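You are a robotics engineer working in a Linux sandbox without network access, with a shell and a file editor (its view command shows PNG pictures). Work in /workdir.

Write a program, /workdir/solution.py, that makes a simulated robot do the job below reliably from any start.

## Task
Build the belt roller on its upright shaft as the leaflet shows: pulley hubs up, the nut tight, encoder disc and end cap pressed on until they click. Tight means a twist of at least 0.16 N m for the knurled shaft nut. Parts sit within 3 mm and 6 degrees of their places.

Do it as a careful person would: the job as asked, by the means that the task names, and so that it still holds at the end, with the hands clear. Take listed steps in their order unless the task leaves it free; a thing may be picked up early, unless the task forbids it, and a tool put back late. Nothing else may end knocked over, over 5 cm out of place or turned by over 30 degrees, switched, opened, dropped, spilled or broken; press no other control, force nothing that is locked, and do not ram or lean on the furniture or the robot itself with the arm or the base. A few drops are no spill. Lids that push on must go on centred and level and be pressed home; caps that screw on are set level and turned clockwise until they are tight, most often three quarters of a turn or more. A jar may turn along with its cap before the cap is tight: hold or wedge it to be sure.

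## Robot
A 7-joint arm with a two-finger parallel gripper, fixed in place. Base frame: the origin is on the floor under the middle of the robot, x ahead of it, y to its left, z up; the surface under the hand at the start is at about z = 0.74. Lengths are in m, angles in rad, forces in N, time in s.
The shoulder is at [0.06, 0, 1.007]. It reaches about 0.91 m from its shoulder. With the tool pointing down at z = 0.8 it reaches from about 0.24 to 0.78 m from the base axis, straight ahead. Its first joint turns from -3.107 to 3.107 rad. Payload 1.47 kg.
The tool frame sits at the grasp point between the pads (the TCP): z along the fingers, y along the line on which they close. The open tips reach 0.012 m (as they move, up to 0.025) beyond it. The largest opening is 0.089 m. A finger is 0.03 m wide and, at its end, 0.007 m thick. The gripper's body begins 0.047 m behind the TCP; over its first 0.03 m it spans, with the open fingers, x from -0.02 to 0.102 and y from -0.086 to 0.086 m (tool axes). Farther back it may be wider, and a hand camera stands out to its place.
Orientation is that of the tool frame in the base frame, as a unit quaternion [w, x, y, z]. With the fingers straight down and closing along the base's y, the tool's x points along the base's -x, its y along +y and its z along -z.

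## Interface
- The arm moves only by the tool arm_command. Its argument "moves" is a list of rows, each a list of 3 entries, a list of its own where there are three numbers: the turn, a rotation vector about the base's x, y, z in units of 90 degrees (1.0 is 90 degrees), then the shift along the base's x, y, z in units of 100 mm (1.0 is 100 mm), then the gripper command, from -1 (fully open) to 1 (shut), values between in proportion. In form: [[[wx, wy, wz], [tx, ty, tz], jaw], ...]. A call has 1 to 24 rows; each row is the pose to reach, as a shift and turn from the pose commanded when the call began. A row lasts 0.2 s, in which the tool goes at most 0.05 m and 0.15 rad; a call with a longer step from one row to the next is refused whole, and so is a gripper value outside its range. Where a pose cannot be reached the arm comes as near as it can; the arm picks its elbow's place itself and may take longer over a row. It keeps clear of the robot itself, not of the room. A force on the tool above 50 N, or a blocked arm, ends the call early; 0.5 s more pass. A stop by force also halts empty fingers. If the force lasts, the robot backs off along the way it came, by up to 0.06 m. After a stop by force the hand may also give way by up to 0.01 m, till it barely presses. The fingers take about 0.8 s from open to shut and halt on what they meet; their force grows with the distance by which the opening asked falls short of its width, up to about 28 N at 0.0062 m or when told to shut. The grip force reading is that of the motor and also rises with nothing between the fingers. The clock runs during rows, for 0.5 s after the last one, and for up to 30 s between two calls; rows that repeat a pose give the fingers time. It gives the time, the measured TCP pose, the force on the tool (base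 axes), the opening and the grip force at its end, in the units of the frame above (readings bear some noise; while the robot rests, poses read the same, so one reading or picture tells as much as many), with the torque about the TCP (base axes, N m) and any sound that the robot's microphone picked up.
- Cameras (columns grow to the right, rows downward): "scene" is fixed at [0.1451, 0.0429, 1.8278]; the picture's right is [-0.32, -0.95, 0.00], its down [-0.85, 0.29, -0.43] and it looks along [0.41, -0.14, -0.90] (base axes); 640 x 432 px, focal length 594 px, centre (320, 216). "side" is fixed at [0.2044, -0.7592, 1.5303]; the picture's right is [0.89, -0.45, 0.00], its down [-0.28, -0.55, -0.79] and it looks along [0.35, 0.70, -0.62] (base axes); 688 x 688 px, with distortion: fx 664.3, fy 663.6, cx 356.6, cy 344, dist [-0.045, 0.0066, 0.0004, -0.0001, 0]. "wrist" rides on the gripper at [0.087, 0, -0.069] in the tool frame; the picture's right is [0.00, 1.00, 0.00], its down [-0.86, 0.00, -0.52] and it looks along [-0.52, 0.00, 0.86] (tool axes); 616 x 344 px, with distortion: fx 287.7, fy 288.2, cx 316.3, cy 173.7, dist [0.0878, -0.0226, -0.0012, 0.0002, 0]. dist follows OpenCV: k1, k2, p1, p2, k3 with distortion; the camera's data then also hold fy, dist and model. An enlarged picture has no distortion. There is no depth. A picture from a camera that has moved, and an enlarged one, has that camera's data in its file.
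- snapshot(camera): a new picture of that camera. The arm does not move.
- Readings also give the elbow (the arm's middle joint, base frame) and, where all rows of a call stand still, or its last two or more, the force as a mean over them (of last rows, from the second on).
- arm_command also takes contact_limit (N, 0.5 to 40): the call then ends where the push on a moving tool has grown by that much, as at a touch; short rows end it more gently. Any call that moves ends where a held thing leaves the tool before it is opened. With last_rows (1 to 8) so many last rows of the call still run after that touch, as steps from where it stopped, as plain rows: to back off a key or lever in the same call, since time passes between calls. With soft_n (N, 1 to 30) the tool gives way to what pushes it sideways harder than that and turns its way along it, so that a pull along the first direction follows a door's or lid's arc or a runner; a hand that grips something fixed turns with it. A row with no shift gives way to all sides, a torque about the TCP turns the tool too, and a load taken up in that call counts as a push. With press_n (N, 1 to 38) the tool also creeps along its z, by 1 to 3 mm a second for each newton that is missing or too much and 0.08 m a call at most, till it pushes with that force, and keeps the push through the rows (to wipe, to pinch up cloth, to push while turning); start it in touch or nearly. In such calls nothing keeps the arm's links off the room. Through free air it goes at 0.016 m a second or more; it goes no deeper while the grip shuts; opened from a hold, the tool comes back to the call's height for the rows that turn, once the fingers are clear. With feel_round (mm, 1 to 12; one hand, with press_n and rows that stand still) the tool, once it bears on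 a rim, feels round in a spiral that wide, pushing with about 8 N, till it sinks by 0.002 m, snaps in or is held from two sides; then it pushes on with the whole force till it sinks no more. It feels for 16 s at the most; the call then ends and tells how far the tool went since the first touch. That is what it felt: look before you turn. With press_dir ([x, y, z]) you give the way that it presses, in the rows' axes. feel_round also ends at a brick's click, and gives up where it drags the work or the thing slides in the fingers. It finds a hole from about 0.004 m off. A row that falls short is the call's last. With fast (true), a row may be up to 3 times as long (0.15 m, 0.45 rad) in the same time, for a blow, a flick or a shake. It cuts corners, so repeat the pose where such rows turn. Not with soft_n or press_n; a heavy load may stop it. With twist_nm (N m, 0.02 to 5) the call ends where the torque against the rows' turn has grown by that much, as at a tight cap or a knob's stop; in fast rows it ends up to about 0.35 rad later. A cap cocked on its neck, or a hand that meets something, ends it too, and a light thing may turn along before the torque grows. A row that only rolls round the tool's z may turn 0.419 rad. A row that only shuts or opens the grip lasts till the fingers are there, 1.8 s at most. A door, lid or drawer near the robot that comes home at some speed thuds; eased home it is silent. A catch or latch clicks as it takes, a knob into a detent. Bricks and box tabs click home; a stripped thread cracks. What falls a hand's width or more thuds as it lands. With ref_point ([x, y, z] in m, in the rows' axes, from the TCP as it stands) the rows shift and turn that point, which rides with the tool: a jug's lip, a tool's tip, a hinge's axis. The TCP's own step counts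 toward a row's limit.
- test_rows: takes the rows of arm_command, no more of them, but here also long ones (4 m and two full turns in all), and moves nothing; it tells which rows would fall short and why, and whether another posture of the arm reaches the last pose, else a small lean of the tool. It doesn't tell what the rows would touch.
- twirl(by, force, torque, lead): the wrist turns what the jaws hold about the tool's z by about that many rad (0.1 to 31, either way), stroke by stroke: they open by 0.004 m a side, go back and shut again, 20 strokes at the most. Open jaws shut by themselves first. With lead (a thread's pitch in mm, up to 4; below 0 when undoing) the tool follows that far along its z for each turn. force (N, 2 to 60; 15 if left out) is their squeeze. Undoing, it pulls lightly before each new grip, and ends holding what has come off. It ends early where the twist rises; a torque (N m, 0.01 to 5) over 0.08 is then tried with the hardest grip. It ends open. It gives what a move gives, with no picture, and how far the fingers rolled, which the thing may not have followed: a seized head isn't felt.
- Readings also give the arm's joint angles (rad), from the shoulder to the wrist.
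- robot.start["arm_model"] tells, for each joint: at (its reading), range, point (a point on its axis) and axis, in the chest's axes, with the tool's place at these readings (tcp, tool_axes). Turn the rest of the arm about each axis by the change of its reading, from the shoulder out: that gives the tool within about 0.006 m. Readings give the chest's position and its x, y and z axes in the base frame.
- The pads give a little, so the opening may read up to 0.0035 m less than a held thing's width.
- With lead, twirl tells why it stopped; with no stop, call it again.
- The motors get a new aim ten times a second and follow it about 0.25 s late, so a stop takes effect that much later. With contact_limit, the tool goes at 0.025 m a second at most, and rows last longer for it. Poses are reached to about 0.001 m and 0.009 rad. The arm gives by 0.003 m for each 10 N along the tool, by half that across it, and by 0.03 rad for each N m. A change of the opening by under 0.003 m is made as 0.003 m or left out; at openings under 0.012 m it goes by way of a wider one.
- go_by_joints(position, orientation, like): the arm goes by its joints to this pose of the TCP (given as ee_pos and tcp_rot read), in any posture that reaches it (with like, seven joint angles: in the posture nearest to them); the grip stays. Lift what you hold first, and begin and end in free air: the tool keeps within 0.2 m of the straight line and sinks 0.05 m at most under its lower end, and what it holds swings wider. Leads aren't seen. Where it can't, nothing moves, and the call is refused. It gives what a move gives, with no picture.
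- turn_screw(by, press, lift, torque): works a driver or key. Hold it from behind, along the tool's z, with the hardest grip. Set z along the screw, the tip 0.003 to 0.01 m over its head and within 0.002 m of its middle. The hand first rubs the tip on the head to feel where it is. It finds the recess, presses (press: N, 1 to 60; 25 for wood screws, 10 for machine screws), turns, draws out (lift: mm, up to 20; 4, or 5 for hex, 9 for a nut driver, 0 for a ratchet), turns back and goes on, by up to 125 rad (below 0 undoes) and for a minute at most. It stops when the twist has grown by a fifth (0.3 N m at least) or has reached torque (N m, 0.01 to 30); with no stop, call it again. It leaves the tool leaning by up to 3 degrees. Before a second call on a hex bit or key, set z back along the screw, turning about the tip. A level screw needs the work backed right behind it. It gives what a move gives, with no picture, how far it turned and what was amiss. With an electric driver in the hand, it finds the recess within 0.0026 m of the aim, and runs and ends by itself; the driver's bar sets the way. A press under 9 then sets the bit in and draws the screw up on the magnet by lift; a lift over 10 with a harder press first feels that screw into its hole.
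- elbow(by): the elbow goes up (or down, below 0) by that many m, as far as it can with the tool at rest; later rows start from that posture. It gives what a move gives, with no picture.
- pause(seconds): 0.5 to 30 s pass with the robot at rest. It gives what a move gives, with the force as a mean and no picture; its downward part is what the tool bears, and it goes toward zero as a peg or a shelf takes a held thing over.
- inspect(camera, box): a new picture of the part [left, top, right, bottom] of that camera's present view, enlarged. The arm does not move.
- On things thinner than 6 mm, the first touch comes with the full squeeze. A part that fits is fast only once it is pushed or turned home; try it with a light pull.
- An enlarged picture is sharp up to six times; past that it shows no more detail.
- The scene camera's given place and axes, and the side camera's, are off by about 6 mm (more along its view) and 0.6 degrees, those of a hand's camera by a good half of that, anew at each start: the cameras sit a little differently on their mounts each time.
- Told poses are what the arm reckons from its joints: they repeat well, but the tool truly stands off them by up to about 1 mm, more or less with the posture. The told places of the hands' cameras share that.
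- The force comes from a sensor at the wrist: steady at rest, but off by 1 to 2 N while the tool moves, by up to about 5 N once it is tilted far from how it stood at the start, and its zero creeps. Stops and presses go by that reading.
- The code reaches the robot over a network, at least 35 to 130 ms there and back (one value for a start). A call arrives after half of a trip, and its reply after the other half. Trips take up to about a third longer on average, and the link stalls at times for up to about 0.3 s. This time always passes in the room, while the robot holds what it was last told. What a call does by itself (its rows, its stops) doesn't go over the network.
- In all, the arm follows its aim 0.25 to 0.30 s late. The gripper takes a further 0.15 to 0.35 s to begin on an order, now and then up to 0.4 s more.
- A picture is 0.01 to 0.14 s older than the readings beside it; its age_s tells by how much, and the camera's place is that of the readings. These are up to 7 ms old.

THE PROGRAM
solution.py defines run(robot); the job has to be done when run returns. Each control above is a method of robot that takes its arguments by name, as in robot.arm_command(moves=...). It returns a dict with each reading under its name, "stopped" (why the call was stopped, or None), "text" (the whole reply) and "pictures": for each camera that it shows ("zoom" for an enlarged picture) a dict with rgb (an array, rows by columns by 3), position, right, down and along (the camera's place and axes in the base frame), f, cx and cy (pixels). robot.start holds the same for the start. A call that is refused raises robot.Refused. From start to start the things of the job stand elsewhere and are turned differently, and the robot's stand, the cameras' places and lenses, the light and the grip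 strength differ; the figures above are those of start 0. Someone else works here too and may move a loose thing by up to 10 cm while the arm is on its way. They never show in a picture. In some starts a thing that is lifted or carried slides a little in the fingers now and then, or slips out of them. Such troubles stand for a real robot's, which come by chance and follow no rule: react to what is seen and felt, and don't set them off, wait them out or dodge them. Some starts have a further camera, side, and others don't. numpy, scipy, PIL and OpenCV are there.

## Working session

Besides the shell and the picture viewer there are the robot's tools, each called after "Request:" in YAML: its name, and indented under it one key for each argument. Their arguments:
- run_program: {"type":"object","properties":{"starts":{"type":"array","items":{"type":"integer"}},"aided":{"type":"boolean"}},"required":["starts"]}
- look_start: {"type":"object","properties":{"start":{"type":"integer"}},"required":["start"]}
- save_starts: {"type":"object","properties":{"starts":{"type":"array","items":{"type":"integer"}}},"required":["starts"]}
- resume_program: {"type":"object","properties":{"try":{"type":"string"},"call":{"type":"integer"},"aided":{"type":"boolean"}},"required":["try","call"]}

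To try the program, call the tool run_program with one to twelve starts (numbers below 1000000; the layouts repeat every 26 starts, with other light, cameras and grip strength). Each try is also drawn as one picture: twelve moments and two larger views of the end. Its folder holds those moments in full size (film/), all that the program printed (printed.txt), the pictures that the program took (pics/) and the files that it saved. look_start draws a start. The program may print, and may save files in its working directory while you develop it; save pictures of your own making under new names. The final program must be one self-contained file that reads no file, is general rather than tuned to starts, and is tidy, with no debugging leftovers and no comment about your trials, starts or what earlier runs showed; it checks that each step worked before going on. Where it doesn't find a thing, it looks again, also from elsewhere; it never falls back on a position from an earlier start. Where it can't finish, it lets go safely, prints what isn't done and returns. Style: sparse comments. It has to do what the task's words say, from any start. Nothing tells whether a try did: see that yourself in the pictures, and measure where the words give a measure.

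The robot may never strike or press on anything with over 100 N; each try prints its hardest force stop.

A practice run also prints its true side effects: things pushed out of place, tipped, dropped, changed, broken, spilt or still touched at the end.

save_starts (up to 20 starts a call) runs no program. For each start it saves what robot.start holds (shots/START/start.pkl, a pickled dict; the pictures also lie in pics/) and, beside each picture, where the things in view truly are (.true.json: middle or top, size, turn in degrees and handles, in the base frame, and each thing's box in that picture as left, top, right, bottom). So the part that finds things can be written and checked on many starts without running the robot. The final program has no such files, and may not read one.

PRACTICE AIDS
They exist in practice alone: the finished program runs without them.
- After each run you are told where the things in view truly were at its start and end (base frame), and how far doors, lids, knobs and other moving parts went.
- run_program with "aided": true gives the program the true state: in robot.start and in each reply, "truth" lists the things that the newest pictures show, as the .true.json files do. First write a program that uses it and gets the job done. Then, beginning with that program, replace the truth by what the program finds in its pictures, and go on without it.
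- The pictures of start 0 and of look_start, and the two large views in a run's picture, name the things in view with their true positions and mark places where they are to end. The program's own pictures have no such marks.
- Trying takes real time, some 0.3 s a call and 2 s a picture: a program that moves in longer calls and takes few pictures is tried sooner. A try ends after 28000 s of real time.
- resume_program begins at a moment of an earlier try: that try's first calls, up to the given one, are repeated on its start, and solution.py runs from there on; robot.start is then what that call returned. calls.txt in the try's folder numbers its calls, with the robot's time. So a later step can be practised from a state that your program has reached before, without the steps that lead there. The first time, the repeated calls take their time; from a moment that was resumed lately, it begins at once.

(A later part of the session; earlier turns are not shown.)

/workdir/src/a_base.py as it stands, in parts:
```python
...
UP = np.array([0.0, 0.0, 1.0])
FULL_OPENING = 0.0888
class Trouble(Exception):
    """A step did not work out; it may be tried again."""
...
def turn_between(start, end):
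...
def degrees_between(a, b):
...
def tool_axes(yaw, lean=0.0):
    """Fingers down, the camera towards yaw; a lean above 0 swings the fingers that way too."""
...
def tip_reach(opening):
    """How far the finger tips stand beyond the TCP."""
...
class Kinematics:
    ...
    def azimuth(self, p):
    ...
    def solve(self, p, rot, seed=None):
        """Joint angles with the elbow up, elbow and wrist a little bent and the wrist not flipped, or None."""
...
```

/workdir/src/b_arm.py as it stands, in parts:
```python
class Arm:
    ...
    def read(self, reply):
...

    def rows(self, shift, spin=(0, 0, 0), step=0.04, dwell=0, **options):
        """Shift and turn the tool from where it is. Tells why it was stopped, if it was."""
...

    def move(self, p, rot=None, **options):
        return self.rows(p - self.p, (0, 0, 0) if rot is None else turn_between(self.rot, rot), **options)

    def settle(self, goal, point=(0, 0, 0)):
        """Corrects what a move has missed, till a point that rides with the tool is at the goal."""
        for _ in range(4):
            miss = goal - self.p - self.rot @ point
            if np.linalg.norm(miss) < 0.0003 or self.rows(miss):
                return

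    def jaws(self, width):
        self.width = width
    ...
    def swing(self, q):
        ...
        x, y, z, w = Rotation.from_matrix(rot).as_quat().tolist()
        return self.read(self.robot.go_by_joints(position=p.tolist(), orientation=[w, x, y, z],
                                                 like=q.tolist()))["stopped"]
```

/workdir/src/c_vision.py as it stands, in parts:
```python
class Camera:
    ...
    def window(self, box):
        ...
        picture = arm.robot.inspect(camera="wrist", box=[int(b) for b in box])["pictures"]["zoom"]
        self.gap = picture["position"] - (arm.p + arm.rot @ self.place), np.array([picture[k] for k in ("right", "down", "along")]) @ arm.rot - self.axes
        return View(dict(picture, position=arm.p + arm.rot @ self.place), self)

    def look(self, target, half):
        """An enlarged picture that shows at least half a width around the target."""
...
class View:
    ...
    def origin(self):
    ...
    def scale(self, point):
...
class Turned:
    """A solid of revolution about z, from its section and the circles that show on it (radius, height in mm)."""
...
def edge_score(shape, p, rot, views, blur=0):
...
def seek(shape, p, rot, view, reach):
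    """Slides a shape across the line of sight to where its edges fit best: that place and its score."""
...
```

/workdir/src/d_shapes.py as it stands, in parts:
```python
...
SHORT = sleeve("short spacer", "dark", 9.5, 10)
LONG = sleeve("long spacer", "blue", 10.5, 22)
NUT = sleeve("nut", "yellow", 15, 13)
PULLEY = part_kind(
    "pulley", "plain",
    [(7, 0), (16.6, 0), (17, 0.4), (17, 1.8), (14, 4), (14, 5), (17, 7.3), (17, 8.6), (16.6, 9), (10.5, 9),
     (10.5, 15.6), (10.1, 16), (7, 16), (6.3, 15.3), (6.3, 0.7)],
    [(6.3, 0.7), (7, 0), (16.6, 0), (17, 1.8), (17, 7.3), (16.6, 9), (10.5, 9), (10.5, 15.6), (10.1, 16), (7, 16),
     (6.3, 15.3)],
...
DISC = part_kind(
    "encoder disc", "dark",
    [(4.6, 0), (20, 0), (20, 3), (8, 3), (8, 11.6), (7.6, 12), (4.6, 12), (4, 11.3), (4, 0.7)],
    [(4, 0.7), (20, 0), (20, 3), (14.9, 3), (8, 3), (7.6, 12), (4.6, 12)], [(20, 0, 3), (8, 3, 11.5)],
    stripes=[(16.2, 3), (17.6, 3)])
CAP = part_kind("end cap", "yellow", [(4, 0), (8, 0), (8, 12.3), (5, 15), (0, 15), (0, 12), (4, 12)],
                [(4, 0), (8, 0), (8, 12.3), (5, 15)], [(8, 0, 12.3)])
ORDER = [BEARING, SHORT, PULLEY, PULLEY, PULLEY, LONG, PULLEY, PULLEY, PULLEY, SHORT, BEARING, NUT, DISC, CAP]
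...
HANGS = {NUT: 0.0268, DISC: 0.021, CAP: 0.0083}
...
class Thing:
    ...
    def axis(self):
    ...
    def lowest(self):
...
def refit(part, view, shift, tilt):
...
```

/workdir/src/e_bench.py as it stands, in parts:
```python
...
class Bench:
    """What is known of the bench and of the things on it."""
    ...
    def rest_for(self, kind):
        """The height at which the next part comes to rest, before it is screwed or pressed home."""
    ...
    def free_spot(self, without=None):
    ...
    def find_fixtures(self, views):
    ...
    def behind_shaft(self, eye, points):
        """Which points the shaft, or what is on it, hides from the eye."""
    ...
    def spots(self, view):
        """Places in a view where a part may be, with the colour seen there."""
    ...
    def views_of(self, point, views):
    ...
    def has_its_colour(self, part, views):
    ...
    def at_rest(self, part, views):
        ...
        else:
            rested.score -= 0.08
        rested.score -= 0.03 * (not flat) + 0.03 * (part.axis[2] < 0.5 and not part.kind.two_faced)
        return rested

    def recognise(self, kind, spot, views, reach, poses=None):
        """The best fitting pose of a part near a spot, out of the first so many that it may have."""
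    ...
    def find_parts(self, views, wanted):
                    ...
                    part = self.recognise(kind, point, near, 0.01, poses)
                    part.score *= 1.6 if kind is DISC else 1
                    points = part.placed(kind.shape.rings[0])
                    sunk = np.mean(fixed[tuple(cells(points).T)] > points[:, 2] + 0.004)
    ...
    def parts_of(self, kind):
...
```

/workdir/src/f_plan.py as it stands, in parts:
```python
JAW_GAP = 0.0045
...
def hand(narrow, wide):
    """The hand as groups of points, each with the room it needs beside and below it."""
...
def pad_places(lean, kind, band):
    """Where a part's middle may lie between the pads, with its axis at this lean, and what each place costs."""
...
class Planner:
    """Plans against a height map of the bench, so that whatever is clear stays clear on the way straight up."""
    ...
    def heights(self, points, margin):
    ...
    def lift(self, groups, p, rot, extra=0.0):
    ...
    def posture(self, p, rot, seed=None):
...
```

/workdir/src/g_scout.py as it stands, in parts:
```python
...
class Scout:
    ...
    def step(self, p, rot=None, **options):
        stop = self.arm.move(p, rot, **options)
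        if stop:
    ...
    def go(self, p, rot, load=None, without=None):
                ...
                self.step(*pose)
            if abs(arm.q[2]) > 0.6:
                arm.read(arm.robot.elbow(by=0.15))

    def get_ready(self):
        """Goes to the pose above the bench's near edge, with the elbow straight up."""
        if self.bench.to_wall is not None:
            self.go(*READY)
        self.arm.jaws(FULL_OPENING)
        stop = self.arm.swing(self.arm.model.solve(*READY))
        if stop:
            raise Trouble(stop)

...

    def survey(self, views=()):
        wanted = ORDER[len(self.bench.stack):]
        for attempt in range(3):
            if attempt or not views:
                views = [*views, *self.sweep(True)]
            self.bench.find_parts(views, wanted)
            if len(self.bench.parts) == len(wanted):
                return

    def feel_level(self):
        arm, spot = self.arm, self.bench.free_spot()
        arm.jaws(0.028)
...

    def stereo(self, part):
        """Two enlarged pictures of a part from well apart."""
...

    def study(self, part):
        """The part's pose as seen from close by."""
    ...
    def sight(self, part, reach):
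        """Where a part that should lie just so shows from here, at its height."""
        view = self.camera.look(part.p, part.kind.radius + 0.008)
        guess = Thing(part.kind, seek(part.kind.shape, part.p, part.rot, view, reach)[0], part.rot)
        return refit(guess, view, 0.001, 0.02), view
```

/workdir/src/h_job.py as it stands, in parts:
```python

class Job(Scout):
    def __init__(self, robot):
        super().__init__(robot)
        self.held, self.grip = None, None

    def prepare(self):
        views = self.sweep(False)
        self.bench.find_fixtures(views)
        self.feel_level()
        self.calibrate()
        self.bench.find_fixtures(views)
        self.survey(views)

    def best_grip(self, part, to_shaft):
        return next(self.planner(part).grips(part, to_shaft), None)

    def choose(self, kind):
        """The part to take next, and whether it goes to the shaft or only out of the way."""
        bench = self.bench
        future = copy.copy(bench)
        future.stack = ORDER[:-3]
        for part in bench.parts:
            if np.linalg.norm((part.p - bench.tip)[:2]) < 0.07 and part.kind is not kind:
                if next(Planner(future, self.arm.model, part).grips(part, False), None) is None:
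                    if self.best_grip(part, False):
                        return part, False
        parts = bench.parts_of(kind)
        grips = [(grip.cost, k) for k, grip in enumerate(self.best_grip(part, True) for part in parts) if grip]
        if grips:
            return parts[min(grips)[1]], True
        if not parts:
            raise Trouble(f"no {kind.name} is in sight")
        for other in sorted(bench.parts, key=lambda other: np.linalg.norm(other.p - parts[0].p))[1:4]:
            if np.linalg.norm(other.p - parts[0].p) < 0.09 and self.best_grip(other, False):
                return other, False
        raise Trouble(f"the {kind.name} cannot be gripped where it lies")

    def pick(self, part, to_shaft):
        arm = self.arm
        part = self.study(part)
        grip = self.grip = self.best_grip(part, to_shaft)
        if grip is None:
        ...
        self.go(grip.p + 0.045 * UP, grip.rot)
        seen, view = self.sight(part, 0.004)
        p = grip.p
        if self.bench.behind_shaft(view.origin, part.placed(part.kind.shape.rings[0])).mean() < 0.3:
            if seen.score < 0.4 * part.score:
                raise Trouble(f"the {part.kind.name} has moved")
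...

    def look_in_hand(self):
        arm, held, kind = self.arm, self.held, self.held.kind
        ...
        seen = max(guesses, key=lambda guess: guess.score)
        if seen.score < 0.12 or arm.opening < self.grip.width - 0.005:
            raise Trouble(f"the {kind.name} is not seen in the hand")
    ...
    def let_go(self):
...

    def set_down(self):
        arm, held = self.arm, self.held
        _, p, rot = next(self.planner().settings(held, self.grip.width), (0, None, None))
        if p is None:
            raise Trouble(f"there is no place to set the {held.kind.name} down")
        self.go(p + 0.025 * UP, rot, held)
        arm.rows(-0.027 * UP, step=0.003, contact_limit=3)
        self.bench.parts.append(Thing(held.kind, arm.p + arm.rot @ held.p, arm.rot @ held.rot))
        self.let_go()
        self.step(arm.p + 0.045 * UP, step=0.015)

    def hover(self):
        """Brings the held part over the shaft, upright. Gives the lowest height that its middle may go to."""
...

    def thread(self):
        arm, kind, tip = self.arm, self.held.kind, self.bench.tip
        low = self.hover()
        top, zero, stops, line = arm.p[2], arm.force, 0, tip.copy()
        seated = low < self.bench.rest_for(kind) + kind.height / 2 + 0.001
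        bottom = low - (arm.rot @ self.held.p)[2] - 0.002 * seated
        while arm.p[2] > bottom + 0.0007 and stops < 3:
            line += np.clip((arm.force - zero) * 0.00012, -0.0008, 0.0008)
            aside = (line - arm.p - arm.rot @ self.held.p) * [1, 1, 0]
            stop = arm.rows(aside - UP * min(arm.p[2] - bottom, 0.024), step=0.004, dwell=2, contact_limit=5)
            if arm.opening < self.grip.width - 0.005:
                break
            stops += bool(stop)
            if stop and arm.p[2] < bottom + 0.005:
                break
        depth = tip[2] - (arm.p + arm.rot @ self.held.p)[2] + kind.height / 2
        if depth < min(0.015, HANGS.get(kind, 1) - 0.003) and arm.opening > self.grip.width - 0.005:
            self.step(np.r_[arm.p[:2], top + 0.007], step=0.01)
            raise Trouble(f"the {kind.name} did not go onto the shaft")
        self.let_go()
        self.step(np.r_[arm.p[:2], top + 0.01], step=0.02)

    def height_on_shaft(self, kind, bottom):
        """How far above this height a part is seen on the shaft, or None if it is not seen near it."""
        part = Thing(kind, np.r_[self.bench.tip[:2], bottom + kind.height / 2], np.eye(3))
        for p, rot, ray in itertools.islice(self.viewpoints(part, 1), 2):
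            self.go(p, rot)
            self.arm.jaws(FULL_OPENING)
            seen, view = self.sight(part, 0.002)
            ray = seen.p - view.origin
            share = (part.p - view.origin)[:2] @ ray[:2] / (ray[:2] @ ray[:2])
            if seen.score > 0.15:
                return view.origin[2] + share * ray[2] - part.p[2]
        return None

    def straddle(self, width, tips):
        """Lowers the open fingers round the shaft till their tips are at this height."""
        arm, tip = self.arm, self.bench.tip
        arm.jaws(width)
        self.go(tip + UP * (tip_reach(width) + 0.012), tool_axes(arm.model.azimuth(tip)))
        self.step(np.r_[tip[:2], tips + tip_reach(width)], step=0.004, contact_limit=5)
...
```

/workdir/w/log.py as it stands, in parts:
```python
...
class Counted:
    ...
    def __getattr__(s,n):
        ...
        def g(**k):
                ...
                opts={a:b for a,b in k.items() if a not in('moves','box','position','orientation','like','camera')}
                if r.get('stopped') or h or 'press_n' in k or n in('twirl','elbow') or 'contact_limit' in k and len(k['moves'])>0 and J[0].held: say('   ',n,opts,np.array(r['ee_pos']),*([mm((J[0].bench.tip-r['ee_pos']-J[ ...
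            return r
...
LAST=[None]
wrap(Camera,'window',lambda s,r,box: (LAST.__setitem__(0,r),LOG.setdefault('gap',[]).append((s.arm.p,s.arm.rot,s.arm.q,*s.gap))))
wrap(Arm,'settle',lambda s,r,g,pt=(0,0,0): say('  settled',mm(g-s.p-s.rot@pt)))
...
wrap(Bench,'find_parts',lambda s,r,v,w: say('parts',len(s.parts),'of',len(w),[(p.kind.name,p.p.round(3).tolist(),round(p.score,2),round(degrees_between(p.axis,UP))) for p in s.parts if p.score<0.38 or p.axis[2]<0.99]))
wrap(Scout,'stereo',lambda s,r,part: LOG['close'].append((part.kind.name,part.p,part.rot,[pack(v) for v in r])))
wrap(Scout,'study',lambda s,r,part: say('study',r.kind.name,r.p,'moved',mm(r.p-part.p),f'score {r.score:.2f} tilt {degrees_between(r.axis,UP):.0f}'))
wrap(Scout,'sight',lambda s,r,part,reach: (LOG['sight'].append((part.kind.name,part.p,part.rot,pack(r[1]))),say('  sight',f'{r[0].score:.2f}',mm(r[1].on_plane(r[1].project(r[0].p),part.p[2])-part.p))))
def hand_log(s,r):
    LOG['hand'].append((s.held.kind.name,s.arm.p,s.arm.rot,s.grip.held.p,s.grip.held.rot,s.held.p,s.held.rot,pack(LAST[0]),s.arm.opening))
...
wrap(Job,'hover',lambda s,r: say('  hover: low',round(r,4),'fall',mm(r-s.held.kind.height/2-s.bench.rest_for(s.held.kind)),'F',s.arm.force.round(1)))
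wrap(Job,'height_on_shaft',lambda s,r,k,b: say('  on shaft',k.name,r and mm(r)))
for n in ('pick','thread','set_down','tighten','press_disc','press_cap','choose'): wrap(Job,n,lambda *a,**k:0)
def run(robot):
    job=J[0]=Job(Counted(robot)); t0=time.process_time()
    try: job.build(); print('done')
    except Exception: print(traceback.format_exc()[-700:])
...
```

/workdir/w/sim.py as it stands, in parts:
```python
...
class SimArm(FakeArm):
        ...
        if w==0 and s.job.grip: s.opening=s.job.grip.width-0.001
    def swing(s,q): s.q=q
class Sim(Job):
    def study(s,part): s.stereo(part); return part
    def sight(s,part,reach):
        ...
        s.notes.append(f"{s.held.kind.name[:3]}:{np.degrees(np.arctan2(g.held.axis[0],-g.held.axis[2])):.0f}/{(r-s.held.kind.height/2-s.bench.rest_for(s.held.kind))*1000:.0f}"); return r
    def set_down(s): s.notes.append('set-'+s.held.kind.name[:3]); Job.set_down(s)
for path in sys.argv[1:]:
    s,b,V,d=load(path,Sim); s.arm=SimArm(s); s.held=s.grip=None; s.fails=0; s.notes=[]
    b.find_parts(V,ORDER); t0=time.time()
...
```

View /workdir/w/a.png

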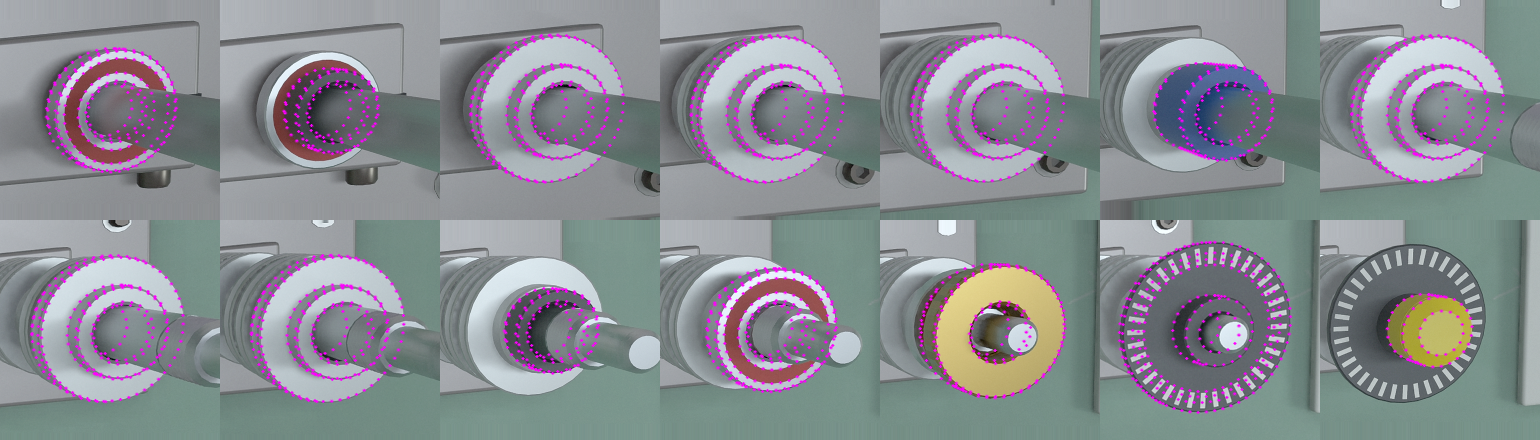

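```bash
cd /workdir && python - <<'E'
exec(open('/workdir/w/ed.py').read())
between('src/c_vision.py','        self.gap =','        return View(dict','')
sub('w/log.py',"""(LAST.__setitem__(0,r),LOG.setdefault('gap',[]).append((s.arm.p,s.arm.rot,s.arm.q,*s.gap)))""","LAST.__setitem__(0,r)")
between('src/b_arm.py','    def rows(','    def move(','''    def call(self, control, **arguments):
        """Runs a control. Tells why it was stopped, if it was."""
        try:
            return self.read(getattr(self.robot, control)(**arguments))["stopped"]
        except self.robot.Refused as refusal:
            raise Trouble(refusal) from None

    def rows(self, shift, spin=(0, 0, 0), step=0.04, dwell=0, **options):
        """Shifts and turns the tool from where it is."""
        shift, spin = np.array(shift, float), np.array(spin, float)
        count = int(np.ceil(max(np.linalg.norm(shift) / step, np.linalg.norm(spin) / 0.12, 1)))
        shares = np.minimum(np.arange(1, count + dwell + 1) / count, 1)
        jaw = float(np.clip(1 - 2 * self.width / FULL_OPENING, -1, 1))
        done = 0.0
        for first in range(0, len(shares), 24):
            chunk = shares[first:first + 24] - done
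            moves = [[(spin * s * 2 / np.pi).tolist(), (shift * s * 10).tolist(), jaw] for s in chunk]
            stop = self.call("arm_command", moves=moves, **options)
            if stop:
                return stop
            done += chunk[-1]
        return None

''')
between('src/b_arm.py','    def settle(','    def jaws(','''    def settle(self, goal, point=(0, 0, 0)):
        """Corrects what a move has missed, till a point that rides with the tool is at the goal."""
        for _ in range(3):
            miss = goal - self.p - self.rot @ point
            if np.linalg.norm(miss[:2]) < 0.0005 or self.rows(0.7 * miss, dwell=1):
                return

''')
between('src/b_arm.py','        return self.read(self.robot.go_by_joints',None,'''        return self.call("go_by_joints", position=p.tolist(), orientation=[w, x, y, z], like=q.tolist())
''')
sub('src/g_scout.py','''        stop = self.arm.move(p, rot, **options)''','''        stop = self.arm.move(p, rot, dwell=1, **options)''')
sub('src/g_scout.py','''            if abs(arm.q[2]) > 0.6:
                arm.read(arm.robot.elbow(by=0.15))
''','''                if abs(arm.q[2]) > 0.8:
                    arm.call("elbow", by=0.15)
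''')
between('src/g_scout.py','        if self.bench.to_wall is not None:','        self.arm.jaws(FULL_OPENING)','''        if self.bench.to_wall is not None:
            try:
                self.go(*READY)
            except Trouble:
                self.arm.move(np.r_[self.arm.p[:2], READY[0][2]])
''')
between('src/g_scout.py','    def survey(','    def feel_level','''    def survey(self, views=()):
        wanted = ORDER[len(self.bench.stack):]
        for attempt in range(3):
            if attempt or not views:
                views = [*self.sweep(True), *views[:12]]
            self.bench.find_fixtures(views)
            self.bench.find_parts(views, wanted)
            if len(self.bench.parts) == len(wanted):
                return

''')
sub('src/e_bench.py','''        else:
            rested.score -= 0.08
''','''        else:
            rested.score -= 0.08 if gap > 0 else 0.2
        if part.kind is DISC and part.axis[2] > 0:
            rested.score *= 1.5  # Its stripes and hub show only faintly.
''')
sub('src/e_bench.py','''                    part.score *= 1.6 if kind is DISC else 1
''','')
between('src/h_job.py','class Job(','    def look_in_hand','''class Job(Scout):
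    def __init__(self, robot):
        super().__init__(robot)
        self.held, self.grip = None, None
        self.tried_grips = []

    def prepare(self):
        self.bench = Bench()
        views = self.sweep(False)
        self.bench.find_fixtures(views)
        self.feel_level()
        self.calibrate()
        self.survey(views)

    def has_part(self):
        return self.held is not None and self.arm.opening > self.grip.width - 0.005

    def best_grip(self, part, to_shaft):
        """The best grip that is unlike those already tried at this place."""
        for grip in self.planner(part).grips(part, to_shaft):
            if not any(np.linalg.norm(part.p - p) < 0.005 and np.linalg.norm(turn_between(rot, grip.rot)) < 0.4
                       for p, rot in self.tried_grips):
                return grip
        return None

    def will_be_trapped(self, part):
        """Whether the growing stack would keep the fingers from a part."""
        future = copy.copy(self.bench)
        future.stack = ORDER[:len(ORDER) - 1 - ORDER[::-1].index(part.kind)]
        return (np.linalg.norm((part.p - future.tip)[:2]) < 0.07
                and next(Planner(future, self.arm.model, part).grips(part, False), None) is None)

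    def candidates(self, kind):
        """Parts to take, best first, and whether each goes to the shaft or only out of the way."""
        bench = self.bench
        yield from [(part, part.kind is kind) for part in bench.parts if self.will_be_trapped(part)]
        parts = sorted(bench.parts_of(kind), key=lambda part: getattr(self.best_grip(part, True), "cost", np.inf))
        yield from [(part, True) for part in parts]
        for part in parts:
            others = sorted(bench.parts, key=lambda other: np.linalg.norm(other.p - part.p))[1:]
            yield from [(other, False) for other in others if np.linalg.norm(other.p - part.p) < 0.07]

    def choose(self, kind):
        for part, to_shaft in self.candidates(kind):
            part = self.study(part)
            grip = self.best_grip(part, to_shaft)
            if grip:
                return part, grip
        raise Trouble(f"no {kind.name} is in sight that the fingers can get at")

    def pick(self, part, grip):
        arm, self.grip = self.arm, grip
        self.tried_grips.append((part.p, grip.rot))
        arm.jaws(grip.width + 2 * JAW_GAP)
        self.go(grip.p + 0.045 * UP, grip.rot)
        seen, view = self.sight(part, 0.004)
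        p = grip.p
        if self.bench.behind_shaft(view.origin, part.placed(part.kind.shape.rings[0])).mean() < 0.3:
            if seen.score < 0.4 * part.score:
                raise Trouble(f"the {part.kind.name} has moved")
            p = p + view.on_plane(view.project(seen.p), part.p[2]) - part.p
        self.step(p + 0.03 * UP, grip.rot)
        arm.settle(p + 0.03 * UP)
        if arm.move(p, grip.rot, step=0.004, contact_limit=4):
            if arm.p[2] > p[2] + 0.002:
                raise Trouble("the fingers met something on the way down")
            arm.rows(0.0006 * UP)
        held = Thing(part.kind, grip.held.p + arm.rot.T @ (p - arm.p) * [1, 0, 1], grip.held.rot)
        arm.jaws(0)
        if not -0.004 < arm.opening - grip.width < 0.002:
            self.let_go()
            raise Trouble(f"the fingers did not shut on the {part.kind.name} as planned")
        self.held = held
        self.bench.parts.remove(part)
        self.step(arm.p + 0.035 * UP, step=0.012)
        self.look_in_hand()
        self.tried_grips.pop()

''')
sub('src/h_job.py','if seen.score < 0.12 or arm.opening < self.grip.width - 0.005:','if seen.score < 0.12 or not self.has_part():')
between('src/h_job.py','    def set_down(','    def hover','''    def set_down(self):
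        arm, held, planner = self.arm, self.held, self.planner()
        spot = self.bench.free_spot()
        as_it_is = 0, spot + UP * 0.04, tool_axes(arm.model.azimuth(spot))
        _, p, rot = next(planner.settings(held, self.grip.width), as_it_is)
        self.go(p + 0.025 * UP, rot, held)
        arm.rows(-0.05 * UP, step=0.003, contact_limit=3)
        self.bench.parts.append(Thing(held.kind, arm.p + arm.rot @ held.p, arm.rot @ held.rot))
        self.let_go()
        self.step(arm.p + 0.045 * UP, step=0.015)

''')
between('src/h_job.py','    def thread(',None,'''    def thread(self):
        arm, held_kind, tip = self.arm, self.held.kind, self.bench.tip
        low = self.hover()
        kind, point = self.held.kind, self.held.p
        if low < self.bench.rest_for(kind) + kind.height / 2 + 0.001:
            low -= 0.002
        top, zero, line, stops = arm.p[2], arm.force, tip.copy(), 0
        while stops < 4 and self.has_part():
            at, push = arm.p + arm.rot @ point, arm.force - zero
            if at[2] < low + 0.001 or at[2] < low + 0.0045 and (stops or push[2] > 1.5):
                break
            line += np.clip(push * 0.00012, -0.0008, 0.0008)
            shift = (line - at) * [0.6, 0.6, 0] - UP * min(at[2] - low, 0.024)
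            stop, before = arm.rows(shift, step=0.004, dwell=2, contact_limit=5), at[2]
            stuck = (arm.p + arm.rot @ point)[2] > before - 0.002
            stops = stops + 1 if stop or stuck else 0
        depth = tip[2] - (arm.p + arm.rot @ point)[2] + kind.height / 2
        if self.has_part() and depth < HANGS.get(kind, 0.03) - 0.003:
            self.step(np.r_[arm.p[:2], top + 0.007], step=0.01)
            raise Trouble(f"the {kind.name} did not go onto the shaft")
        self.let_go()
        self.step(np.r_[arm.p[:2], top + 0.01], step=0.02)

    def is_on_shaft(self, kind, bottom):
        """Whether a part is seen on the shaft at this height."""
        part = Thing(kind, np.r_[self.bench.tip[:2], bottom + kind.height / 2], np.eye(3))
        for view in itertools.islice(self.close_views(part, 1), 2):
            seen = self.sight(part, 0.002, view)
            ray = seen.p - view.origin
            share = (part.p - view.origin)[:2] @ ray[:2] / (ray[:2] @ ray[:2])
            self.rise = view.origin[2] + share * ray[2] - part.p[2]
            if seen.score > 0.25 and abs(self.rise) < 0.004 and self.bench.has_its_colour(seen, [view]):
                return True
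        return False

    def straddle(self, width, tips):
        """Lowers the fingers round the shaft till their tips are at this height."""
        arm, tip = self.arm, self.bench.tip
        arm.jaws(width)
        above = np.r_[tip[:2], max(tip[2], tips) + tip_reach(width) + 0.012]
        self.go(above, tool_axes(arm.model.azimuth(tip)))
        arm.settle(above)
        self.step(np.r_[tip[:2], tips + tip_reach(width)], step=0.004, contact_limit=5)

    def withdraw(self, width):
        self.arm.jaws(width)
        self.step(np.r_[self.arm.p[:2], self.bench.tip[2] + 0.05], step=0.015)

    def tighten(self):
        arm, seat = self.arm, self.bench.seat()
        self.straddle(0.042, seat + 0.0075)
        start = arm.p
        for _ in range(6):
            if arm.call("twirl", by=31, force=15, torque=NUT_TWIST, lead=1.75):
                break
            arm.width = 0.042
            self.step(start)
        arm.jaws(0)
        before = arm.rot
        stop = arm.rows((0, 0, 0), -0.3 * UP, twist_nm=NUT_TWIST)
        tight = stop and np.linalg.norm(turn_between(before, arm.rot)) < 0.2
        self.withdraw(0.042)
        if not tight:
            raise Trouble("the nut is not tight")
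        if not self.is_on_shaft(NUT, seat):
            self.straddle(0.042, seat + 0.0075)
            arm.call("twirl", by=-8, force=30, lead=-1.75)
            self.withdraw(0.042)
            raise Trouble("the nut jammed before it reached the bearing")

    def has_clicked(self):
        return any("snap" in sound for sound in self.arm.sounds)

    def press_home(self):
        """Presses harder and harder till the part clicks."""
        arm, zero = self.arm, self.arm.force[2]
        for force in (12, 22, 30, 38):
            if not self.has_clicked():
                arm.rows((0, 0, 0), dwell=8, press_n=force, soft_n=1)
        for _ in range(12):
            if self.has_clicked() or arm.force[2] - zero > 46 or arm.rows(-0.001 * UP, dwell=3):
                break
        arm.rows((0, 0, 0), dwell=8, press_n=1, soft_n=1)

    def press_disc(self):
        self.straddle(0.025, self.bench.rest_for(DISC) + 0.0045)
        self.arm.jaws(0)
        self.press_home()
        self.withdraw(0.025)
        if not self.has_clicked():
            raise Trouble("the encoder disc did not click")

    def press_cap(self):
        self.straddle(0, self.bench.rest_for(CAP) + CAP.height + 0.002)
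        self.press_home()
        self.arm.rows(0.03 * UP, step=0.015)
        if not self.has_clicked():
            raise Trouble("the end cap did not click")

    def free_hand(self):
        try:
            if self.has_part():
                self.set_down()
        except Trouble:
            if self.has_part():
                self.arm.rows(-0.3 * UP, step=0.004, contact_limit=3)
                self.let_go()
        self.held = None

    def add(self, kind):
        rest = self.bench.rest_for(kind)
        for _ in range(10):
            try:
                self.pick(*self.choose(kind))
                if not self.grip.direct:
                    self.set_down()
                    continue
                self.thread()
            except Trouble as trouble:
                print("Trying again:", trouble)
                self.free_hand()
            if np.linalg.norm((self.arm.p - self.bench.tip)[:2]) < 0.05 and self.is_on_shaft(kind, rest):
                return
            self.survey()
        raise Trouble(f"the {kind.name} is not on the shaft")

    def persist(self, action):
        for tries_left in (2, 1, 0):
            try:
                return action()
            except Trouble as trouble:
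                if not tries_left:
                    raise
                print("Trying again:", trouble)

    def build(self):
        self.persist(self.prepare)
        finishes = {NUT: self.tighten, DISC: self.press_disc, CAP: self.press_cap}
        for kind in ORDER:
            self.arm.sounds.clear()
            self.add(kind)
            if kind in finishes:
                self.persist(finishes[kind])
            self.bench.stack.append(kind)
''')
sub('src/h_job.py','arm, held_kind, tip = self.arm, self.held.kind, self.bench.tip','arm, tip = self.arm, self.bench.tip')
sub('src/h_job.py','class Job(Scout):','NUT_TWIST = 0.22\n\n\nclass Job(Scout):')
between('src/g_scout.py','    def stereo(',None,'''    def close_views(self, part, hidden=0.1):
        """Enlarged pictures of a part, from well apart."""
        rays = []
        for p, rot, ray in self.viewpoints(part, hidden):
            if all(degrees_between(ray, other) > 22 for other in rays):
                self.go(p, rot)
                if self.arm.width < FULL_OPENING:
                    self.arm.jaws(FULL_OPENING)
                rays.append(ray)
                yield self.camera.look(part.p, 0.03)

    def study(self, part):
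        """The part's pose as seen from close by."""
        views = list(itertools.islice(self.close_views(part), 2))
        if len(views) < 2:
            raise Trouble(f"there is no clear view of the {part.kind.name}")
        found = self.bench.recognise(part.kind, part.p, views, 0.008)
        self.views = views
        if found.score < 0.26 or not self.bench.has_its_colour(found, views):
            raise Trouble(f"the {part.kind.name} is not where it was seen")
        part.p, part.rot, part.score = found.p, found.rot, found.score

    def sight(self, part, reach, view):
        """Where a part that should lie just so shows in a view."""
        guess = Thing(part.kind, seek(part.kind.shape, part.p, part.rot, view, reach)[0], part.rot)
        return refit(guess, view, 0.001, 0.02)
''')
sub('src/h_job.py','            part = self.study(part)\n','            self.study(part)\n')
sub('src/h_job.py','''        seen, view = self.sight(part, 0.004)
        p = grip.p
''','''        view = self.camera.look(part.p, part.kind.radius + 0.008)
        p, seen = grip.p, self.sight(part, 0.004, view)
''')
sub('src/h_job.py','seen.score < 0.4 * part.score','seen.score < 0.2')
# dev log
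between('w/log.py',"wrap(Scout,'stereo'","def hand_log",'''_study=Scout.study
def study(s,part):
    p,rot=part.p,part.rot; s.views=[]
    try: _study(s,part); say('study',part.kind.name,part.p,'moved',mm(part.p-p),f'score {part.score:.2f} tilt {degrees_between(part.axis,UP):.0f}')
    finally: LOG['close'].append((part.kind.name,p,rot,[pack(v) for v in s.views]))
Scout.study=study
wrap(Scout,'sight',lambda s,r,part,reach,v: (LOG['sight'].append((part.kind.name,part.p,part.rot,pack(v))),say('  sight',f'{r.score:.2f}',mm(v.on_plane(v.project(r.p),part.p[2])-part.p))))
''')
sub('w/log.py',"wrap(Job,'height_on_shaft',lambda s,r,k,b: say('  on shaft',k.name,r and mm(r)))","wrap(Job,'is_on_shaft',lambda s,r,k,b: say('  on shaft',k.name,mm(s.rise) if r else 'NO'))")
sub('w/log.py',"for n in ('pick','thread','set_down',","wrap(Job,'set_down',lambda s,r: say('set down',s.bench.parts[-1].kind.name,s.bench.parts[-1].p))\nfor n in ('pick','thread',")
sub('w/log.py',"try: job.build(); print('done')","try: job.build(); job.get_ready(); print('done')")
sub('w/log.py',"'press_n' in k or","'press_n' in k or 'twist_nm' in k or")
sub('w/log.py',"'open',r['opening'],","'open',r['opening'],*(['M',r['moment']] if 'twist_nm' in k else []),")
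# sim
between('w/sim.py',"    def study(","    def look_in_hand",'''    def study(s,part): assert len(list(itertools.islice(s.close_views(part),2)))==2
    def sight(s,part,reach,view): return Thing(part.kind,part.p,part.rot,1)
    def is_on_shaft(s,kind,b): next(s.close_views(Thing(kind,np.r_[s.bench.tip[:2],b+kind.height/2],np.eye(3)),1)); return True
    def has_clicked(s): return True
''')
sub('w/sim.py',"s.held=s.grip=None;","s.held=s.grip=None; s.tried_grips=[]; s.camera.look=lambda *a,s=s: FakeView(s);")
sub('w/sim.py',"class Sim(Job):","""class FakeView:
    def __init__(v,s): v.origin=s.arm.p+s.arm.rot@s.camera.place
    project=lambda v,p:p
    on_plane=lambda v,p,h:p
class Sim(Job):""")
sub('w/sim.py',"    def swing(s,q): s.q=q","    def swing(s,q): s.q=q\n    def settle(s,*a): pass\n    def call(s,*a,**k): pass")
sub('w/sim.py',"    def set_down(s): s.notes.append('set-'+s.held.kind.name[:3]); Job.set_down(s)","    def set_down(s):\n        s.notes.append('set-'+s.held.kind.name[:3]); Job.set_down(s); t=s.bench.parts[-1]; t.p[2]+=s.bench.level-t.lowest()[2]")
E
export OMP_NUM_THREADS=1; (python w/sim.py runs/028_start104 runs/024_start91 > w/o1.txt 2>&1 &  python w/sim.py runs/024_start99 runs/023_start29 > w/o2.txt 2>&1; wait); cat w/o1.txt w/o2.txt
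```

```text
runs/028_start104 14 []
   bea:45/59 sho:38/50 pul:38/63 pul:38/47 pul:0/65 lon:0/45 pul:0/27 pul:0/11 pul:0/0 sho:30/0 bea:0/0 nut:30/0 enc:0/0 end:0/0 | moves 271 bad 1 t 31
runs/024_start91 14 [('end cap', 168), ('bearing', 32), ('short spacer', 15)]
Trying again: no end cap is in sight that the fingers can get at
AssertionError()
   bea:-35/68 sho:38/50 pul:38/31 pul:38/15 pul:0/65 lon:0/45 pul:0/27 pul:0/11 pul:38/0 sho:10/0 bea:10/0 nut:10/0 enc:10/0 | moves 254 bad 0 t 39
runs/024_start99 14 []
Trying again: no long spacer is in sight that the fingers can get at
AssertionError()
   bea:45/59 sho:38/50 pul:38/63 pul:38/47 pul:0/65 | moves 140 bad 0 t 55
runs/023_start29 13 [('short spacer', 41)]
Trying again: no encoder disc is in sight that the fingers can get at
   bea:45/59 sho:38/50 pul:38/63 pul:38/47 pul:0/65 lon:0/45 pul:0/27 pul:0/11 pul:0/0 sho:90/0 bea:0/0 nut:0/0 end:38/0 | moves 252 bad 1 t 33
```

```bash
cd /workdir && cat > w/t25.py <<'E'
exec(open('w/dry.py').read())
ims=[]
s,b,V,d=load('runs/023_start29')
t=[t for t in truth(3) if 'disc' in t['name']][0]; print(t); p=np.array(t['centre'])
near=b.views_of(p,V)
print([(c,pt) for v in V for c,pt in b.spots(v) if np.linalg.norm(pt-p)<0.025])
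for poses in (1,None):
    r=b.recognise(DISC,p,near,0.01,poses); print(r.p,r.axis,r.score,b.has_its_colour(r,near))
    ims+=[crop(v,DISC.shape,r.p,r.rot,0.04,300) for v in near]
s,b,V,d=load('runs/024_start99',Job); b.find_parts(V,ORDER); s.tried_grips=[]
L=b.parts_of(LONG)[0]; print(L.p,b.tip,(L.p-b.plate.p)@b.plate.rot,[(q.kind.name,q.p) for q in b.parts if np.linalg.norm(q.p-L.p)<0.06])
print(s.will_be_trapped(L),s.best_grip(L,False))
ims+=[crop(v,LONG.shape,L.p,L.rot,0.09,300) for v in b.views_of(L.p,V)]
sheet(ims,4)
E
python w/t25.py
```

```text
{'name': 'encoder disc', 'centre': [0.772, 0.22, 0.746], 'size': [0.04, 0.04, 0.012], 'yaw': 87.0, 'tilt': 0, 'foot_top_z': [0.74, 0.752], 'box': [227, 116, 242, 130]}
[('dark', array([0.773 , 0.224 , 0.7508])), ('plain', array([0.773 , 0.225 , 0.7508])), ('plain', array([0.773 , 0.227 , 0.7508])), ('dark', array([0.772 , 0.219 , 0.7508])), ('plain', array([0.772 , 0.218 , 0.7508])), ('plain', array([0.774 , 0.216 , 0.7508])), ('dark', array([0.77  , 0.219 , 0.7508])), ('plain', array([0.769 , 0.219 , 0.7508])), ('plain', array([0.771 , 0.216 , 0.7508])), ('dark', array([0.772 , 0.221 , 0.7508])), ('dark', array([0.77  , 0.225 , 0.7508])), ('plain', array([0.769 , 0.225 , 0.7508])), ('plain', array([0.771 , 0.228 , 0.7508])), ('dark', array([0.772 , 0.223 , 0.7508])), ('red', array([0.774 , 0.22  , 0.7508]))]
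[0.7727 0.2216 0.7458] [0. 0. 1.] 0.30502527617931985 True
[0.7727 0.2216 0.7458] [0. 0. 1.] 0.30502527617931985 True
[ 0.6645 -0.012   0.7607] [ 0.6347 -0.0064  0.9656] [ 0.0302 -0.0055  0.021 ] [('long spacer', array([ 0.6645, -0.012 ,  0.7607]))]
True None
```

View /workdir/w/a.png

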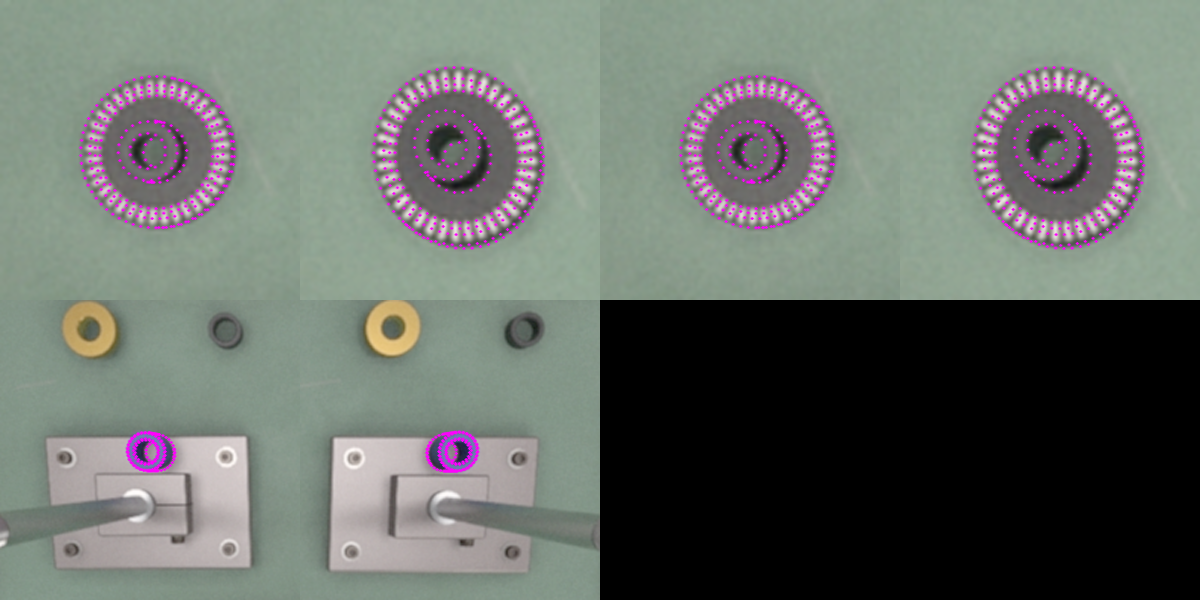

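```bash
cd /workdir && cat > w/t26.py <<'E'
exec(open('w/dry.py').read())
s,b,V,d=load('runs/024_start99',Job); s.tried_grips=[]
b.parts=[Thing(NAMES[t['name']],np.array(t['centre']),np.eye(3)) for t in truth(21)]
L=b.parts_of(LONG)[0]; L.p=np.array([0.6645,-0.012,0.7607]); pl=s.planner(L)
w=0.021; groups=hand(w,w+2*JAW_GAP)
for lean in np.radians([-35,-28,-20,-10,20,30,38,45,53]):
  offs,costs=pad_places(lean,LONG,LONG.bands[0]); row=[]
  for yaw in np.radians(np.arange(-180,180,15)):
    rot=tool_axes(yaw,lean); spots=L.p-offs@rot.T
    a=pl.lift(groups[:1],spots,rot)<=0; c=a&(pl.lift(groups[1:],spots,rot)<=0)
    r='.' if not a.any() else 'b' if not c.any() else 'k' if all(pl.model.solve(x,rot) is None for x in spots[c][:20]) else 'l' if all(pl.posture(x,rot) is None for x in spots[c][:20]) else 'O'
    if r=='O' and not c[np.flatnonzero(a)[:12]].any(): r='o'
    row.append(r)
  print(round(np.degrees(lean)),''.join(row))
E
python w/t26.py; cat > w/t27.py <<'E'
exec(open('w/dry.py').read())
for path in sys.argv[1:]:
    s,b,V,d=load(path); T=truth(layout(path)); out=[]
    for t in T:
        p=np.array(t['centre']); near=b.views_of(p,V)
        if not near or t['name'] not in('encoder disc','short spacer','belt pulley'): continue
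        if 'disc' in t['name']:
            print(path[-3:],'true',[round(b.recognise(DISC,p+dd,near,0.01,1).score,2) for dd in ([0,0,0],[.004,.004,0],[-.006,.002,0])],'others there',[(k.name,round(b.recognise(k,p,near,0.01).score,2)) for k in (SHORT,PULLEY,DISC)],t['tilt'])
        else:
            r=b.recognise(DISC,p,near,0.01); out.append((round(r.score,2),bool(b.has_its_colour(r,near))))
    print('    false',sorted(out)[-3:])
E
export OMP_NUM_THREADS=1; (python w/t27.py runs/028_start104 runs/023_start{27,29} runs/024_start{80,86} > w/o1.txt 2>&1 &  python w/t27.py runs/024_start{89,91,97,99} > w/o2.txt 2>&1; wait); cat w/o1.txt w/o2.txt
```

```text
-35 bb........bbbbb........b
-28 bbb........bbb........bb
-20 bb.........bbb.........b
-10 bb.........bbb.........b
20 bb.........bbb.........b
30 bbb........bbb........bb
38 bbb........bbb........bb
45 bbb.......bbbb........bb
53 bbb........bbb........bb
104 true [0.39, 0.39, 0.39] others there [('short spacer', 0.27), ('pulley', 0.19), ('encoder disc', 0.39)] 0
    false [(0.3, False), (0.33, False), (0.34, True)]
t27 true [0.45, 0.45, 0.45] others there [('short spacer', 0.28), ('pulley', 0.13), ('encoder disc', 0.45)] 0
    false [(0.32, False), (0.34, False), (0.35, False)]
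t29 true [0.31, 0.3, 0.31] others there [('short spacer', 0.27), ('pulley', 0.19), ('encoder disc', 0.31)] 0
    false [(0.34, False), (0.36, False), (0.36, False)]
t80 true [0.37, 0.37, 0.37] others there [('short spacer', 0.25), ('pulley', 0.22), ('encoder disc', 0.37)] 0
    false [(0.27, False), (0.34, True), (0.35, False)]
t86 true [0.33, 0.33, 0.33] others there [('short spacer', 0.23), ('pulley', 0.23), ('encoder disc', 0.33)] 0
    false [(0.28, False), (0.35, False), (0.36, False)]
t89 true [0.31, 0.31, 0.31] others there [('short spacer', 0.21), ('pulley', 0.14), ('encoder disc', 0.32)] 0
    false [(0.24, False), (0.28, False), (0.29, False)]
t91 true [0.33, 0.33, 0.33] others there [('short spacer', 0.21), ('pulley', 0.16), ('encoder disc', 0.33)] 0
    false [(0.25, False), (0.3, False), (0.38, True)]
t97 true [0.44, 0.44, 0.44] others there [('short spacer', 0.28), ('pulley', 0.16), ('encoder disc', 0.44)] 0
    false [(0.33, False), (0.34, False), (0.39, False)]
t99 true [0.27, 0.27, 0.27] others there [('short spacer', 0.28), ('pulley', 0.16), ('encoder disc', 0.27)] 0
    false [(0.26, False), (0.36, False), (0.44, False)]
```

```bash
cd /workdir && cat > w/t28.py <<'E'
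exec(open('w/dry.py').read())
sec=[(4.6, 0), (20, 0), (20, 3), (8, 3), (8, 11.6), (7.6, 12), (4.6, 12), (4, 11.3), (4, 0.7)]
def groups(r,views):
    o=[]
    for c in [(4, 0.7), (20, 0), (20, 3), (14.9, 3), (19,3),(8, 3), (7.6, 12), (4.6, 12),(4,11.3)]:
        sh=Turned(sec,[c]*4,6); sh.walls=[]; o.append(edge_score(sh,r.p,r.rot,views))
    for c in (15.5,16.2,17,17.6,18.3):
        sh=Turned(sec,[(0.1,6)],6,[(c,3)]); sh.walls=[]; sh.rings=(sh.rings[0][:0],sh.rings[1][:0]); o.append(edge_score(sh,r.p,r.rot,views))
    return np.round(o,2)
print('       (4,.7) (20,0) (20,3) 14.9 19 (8,3) 7.6 4.6 4 | stripes')
for path in sys.argv[1:]:
    s,b,V,d=load(path); t=[t for t in truth(layout(path)) if 'disc' in t['name']][0]
    p=np.array(t['centre']); near=b.views_of(p,V); r=b.recognise(DISC,p,near,0.01,1)
    print(path[-3:],groups(r,near),round(near[0].scale(p)/1000,1))
    for name,p,rot,pics in [c for c in d.get('close',[]) if c[0]=='encoder disc'][:1]:
        views=[View(x,s.camera) for x in pics]; r=b.recognise(DISC,p,views,0.01,1); print('close',groups(r,views))
E
python w/t28.py runs/028_start104 runs/023_start{27,29} runs/024_start{80,86,89,99}
```

```text
       (4,.7) (20,0) (20,3) 14.9 19 (8,3) 7.6 4.6 4 | stripes
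104 [ 0.25  0.22  0.07  0.62  0.2   0.38  0.28  0.5   0.39 -0.34  0.09  0.27  0.23 -0.04] 1.1
close [0.16 0.72 0.37 0.11 0.2  0.54 0.64 0.42 0.18 0.3  0.23 0.21 0.22 0.2 ]
t27 [ 0.45  0.24  0.15  0.22  0.15  0.55  0.28  0.5   0.37 -0.02  0.31  0.41  0.38  0.08] 1.1
t29 [ 0.45  0.18  0.07  0.72  0.31  0.5   0.24  0.41  0.31 -0.5  -0.07  0.11 -0.   -0.28] 1.1
t80 [ 0.3   0.2   0.05  0.61  0.26  0.51  0.31  0.6   0.44 -0.39  0.03  0.21  0.15 -0.14] 1.1
close [-0.06 -0.   -0.04 -0.03 -0.02  0.15 -0.02  0.05  0.1   0.05  0.05  0.03  0.04  0.02]
t86 [ 0.09  0.18  0.09  0.57  0.27  0.4   0.23  0.51  0.31 -0.44 -0.1   0.06 -0.03 -0.25] 1.1
t89 [ 0.25  0.18  0.15  0.48  0.06  0.39  0.32  0.54  0.28 -0.08  0.25  0.42  0.31 -0.04] 1.1
t99 [ 0.39  0.16  0.1   0.8   0.51  0.47  0.23  0.34  0.41 -0.55 -0.17 -0.03 -0.21 -0.53] 1.0
```

```bash
cd /workdir && cat >> w/t26.py <<'E'
lean=np.radians(-20); offs,costs=pad_places(lean,LONG,LONG.bands[0]); rot=tool_axes(0,lean); spots=L.p-offs@rot.T
a=np.flatnonzero(pl.lift(groups[:1],spots,rot)<=0); print(len(a),offs[a[:3]])
for pts,m,h in groups:
    P=spots[a[0]]+pts@rot.T; need=pl.heights(P,m)+h-P[:,2]; k=need.argmax(); print(need.max(),pts[k],P[k])
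H=b.heights(0.006); im=np.clip((H-b.level)/0.06,0,1)[::-1,::-1]
cv2.imwrite('w/a.png',cv2.resize((im*255).astype(np.uint8),None,fx=.6,fy=.6))
E
python w/t26.py | tail -4
```

```text
 [0.0015 0.     0.0275]]
-0.00022325899764519264 [-0.0155  0.0105  0.0254] [ 0.6509 -0.0225  0.7686]
0.9299357859395727 [ 0.0972 -0.0125 -0.0658] [0.788  0.0005 0.8158]
0.8378011723743275 [-0.   -0.   -0.17] [ 0.7323 -0.012   0.9469]
```

View /workdir/w/a.png

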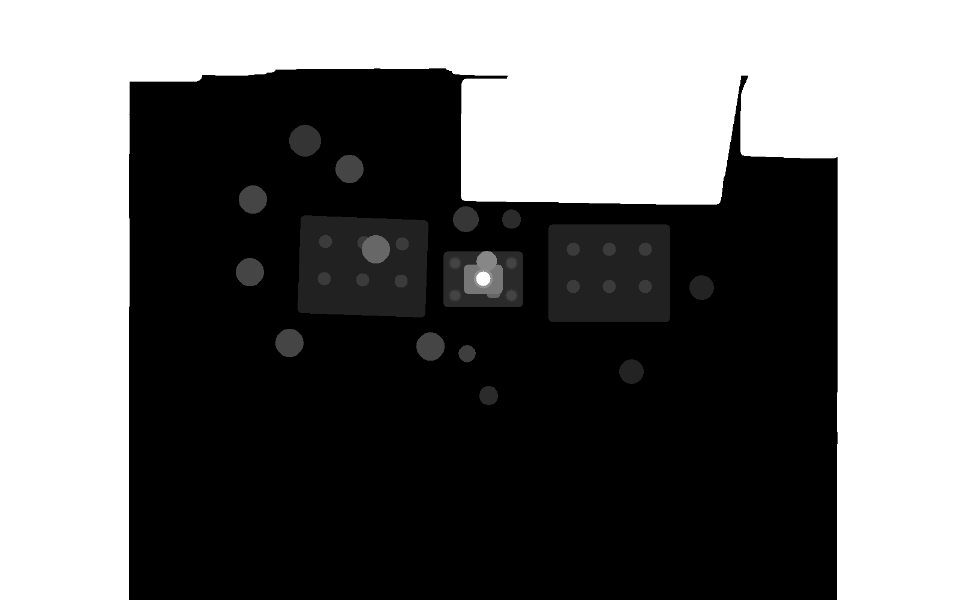

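```bash
cd /workdir && ls shots/21/pics shots/0/pics; python - <<'E'
import cv2,glob,numpy as np
ims=[]
for s in (21,0,5,14,9,17):
    f=sorted(glob.glob(f'/workdir/shots/{s}/pics/*side.png') or glob.glob(f'/workdir/shots/{s}/pics/*scene.png'))[0]
    im=cv2.imread(f); h,w=im.shape[:2]; k=520/w; im=cv2.resize(im,None,fx=k,fy=k); o=np.zeros((400,520,3),np.uint8); o[:min(400,len(im))]=im[:400]; ims.append(o)
cv2.imwrite('/workdir/w/a.png',np.vstack([np.hstack(ims[:3]),np.hstack(ims[3:])]))
E
```

```text
shots/0/pics:
000_scene.json
000_scene.png
000_scene.true.json
000_side.json
000_side.png
000_side.true.json
000_wrist.json
000_wrist.png
000_wrist.true.json

shots/21/pics:
000_scene.json
000_scene.png
000_scene.true.json
000_side.json
000_side.png
000_side.true.json
000_wrist.json
000_wrist.png
000_wrist.true.json
```

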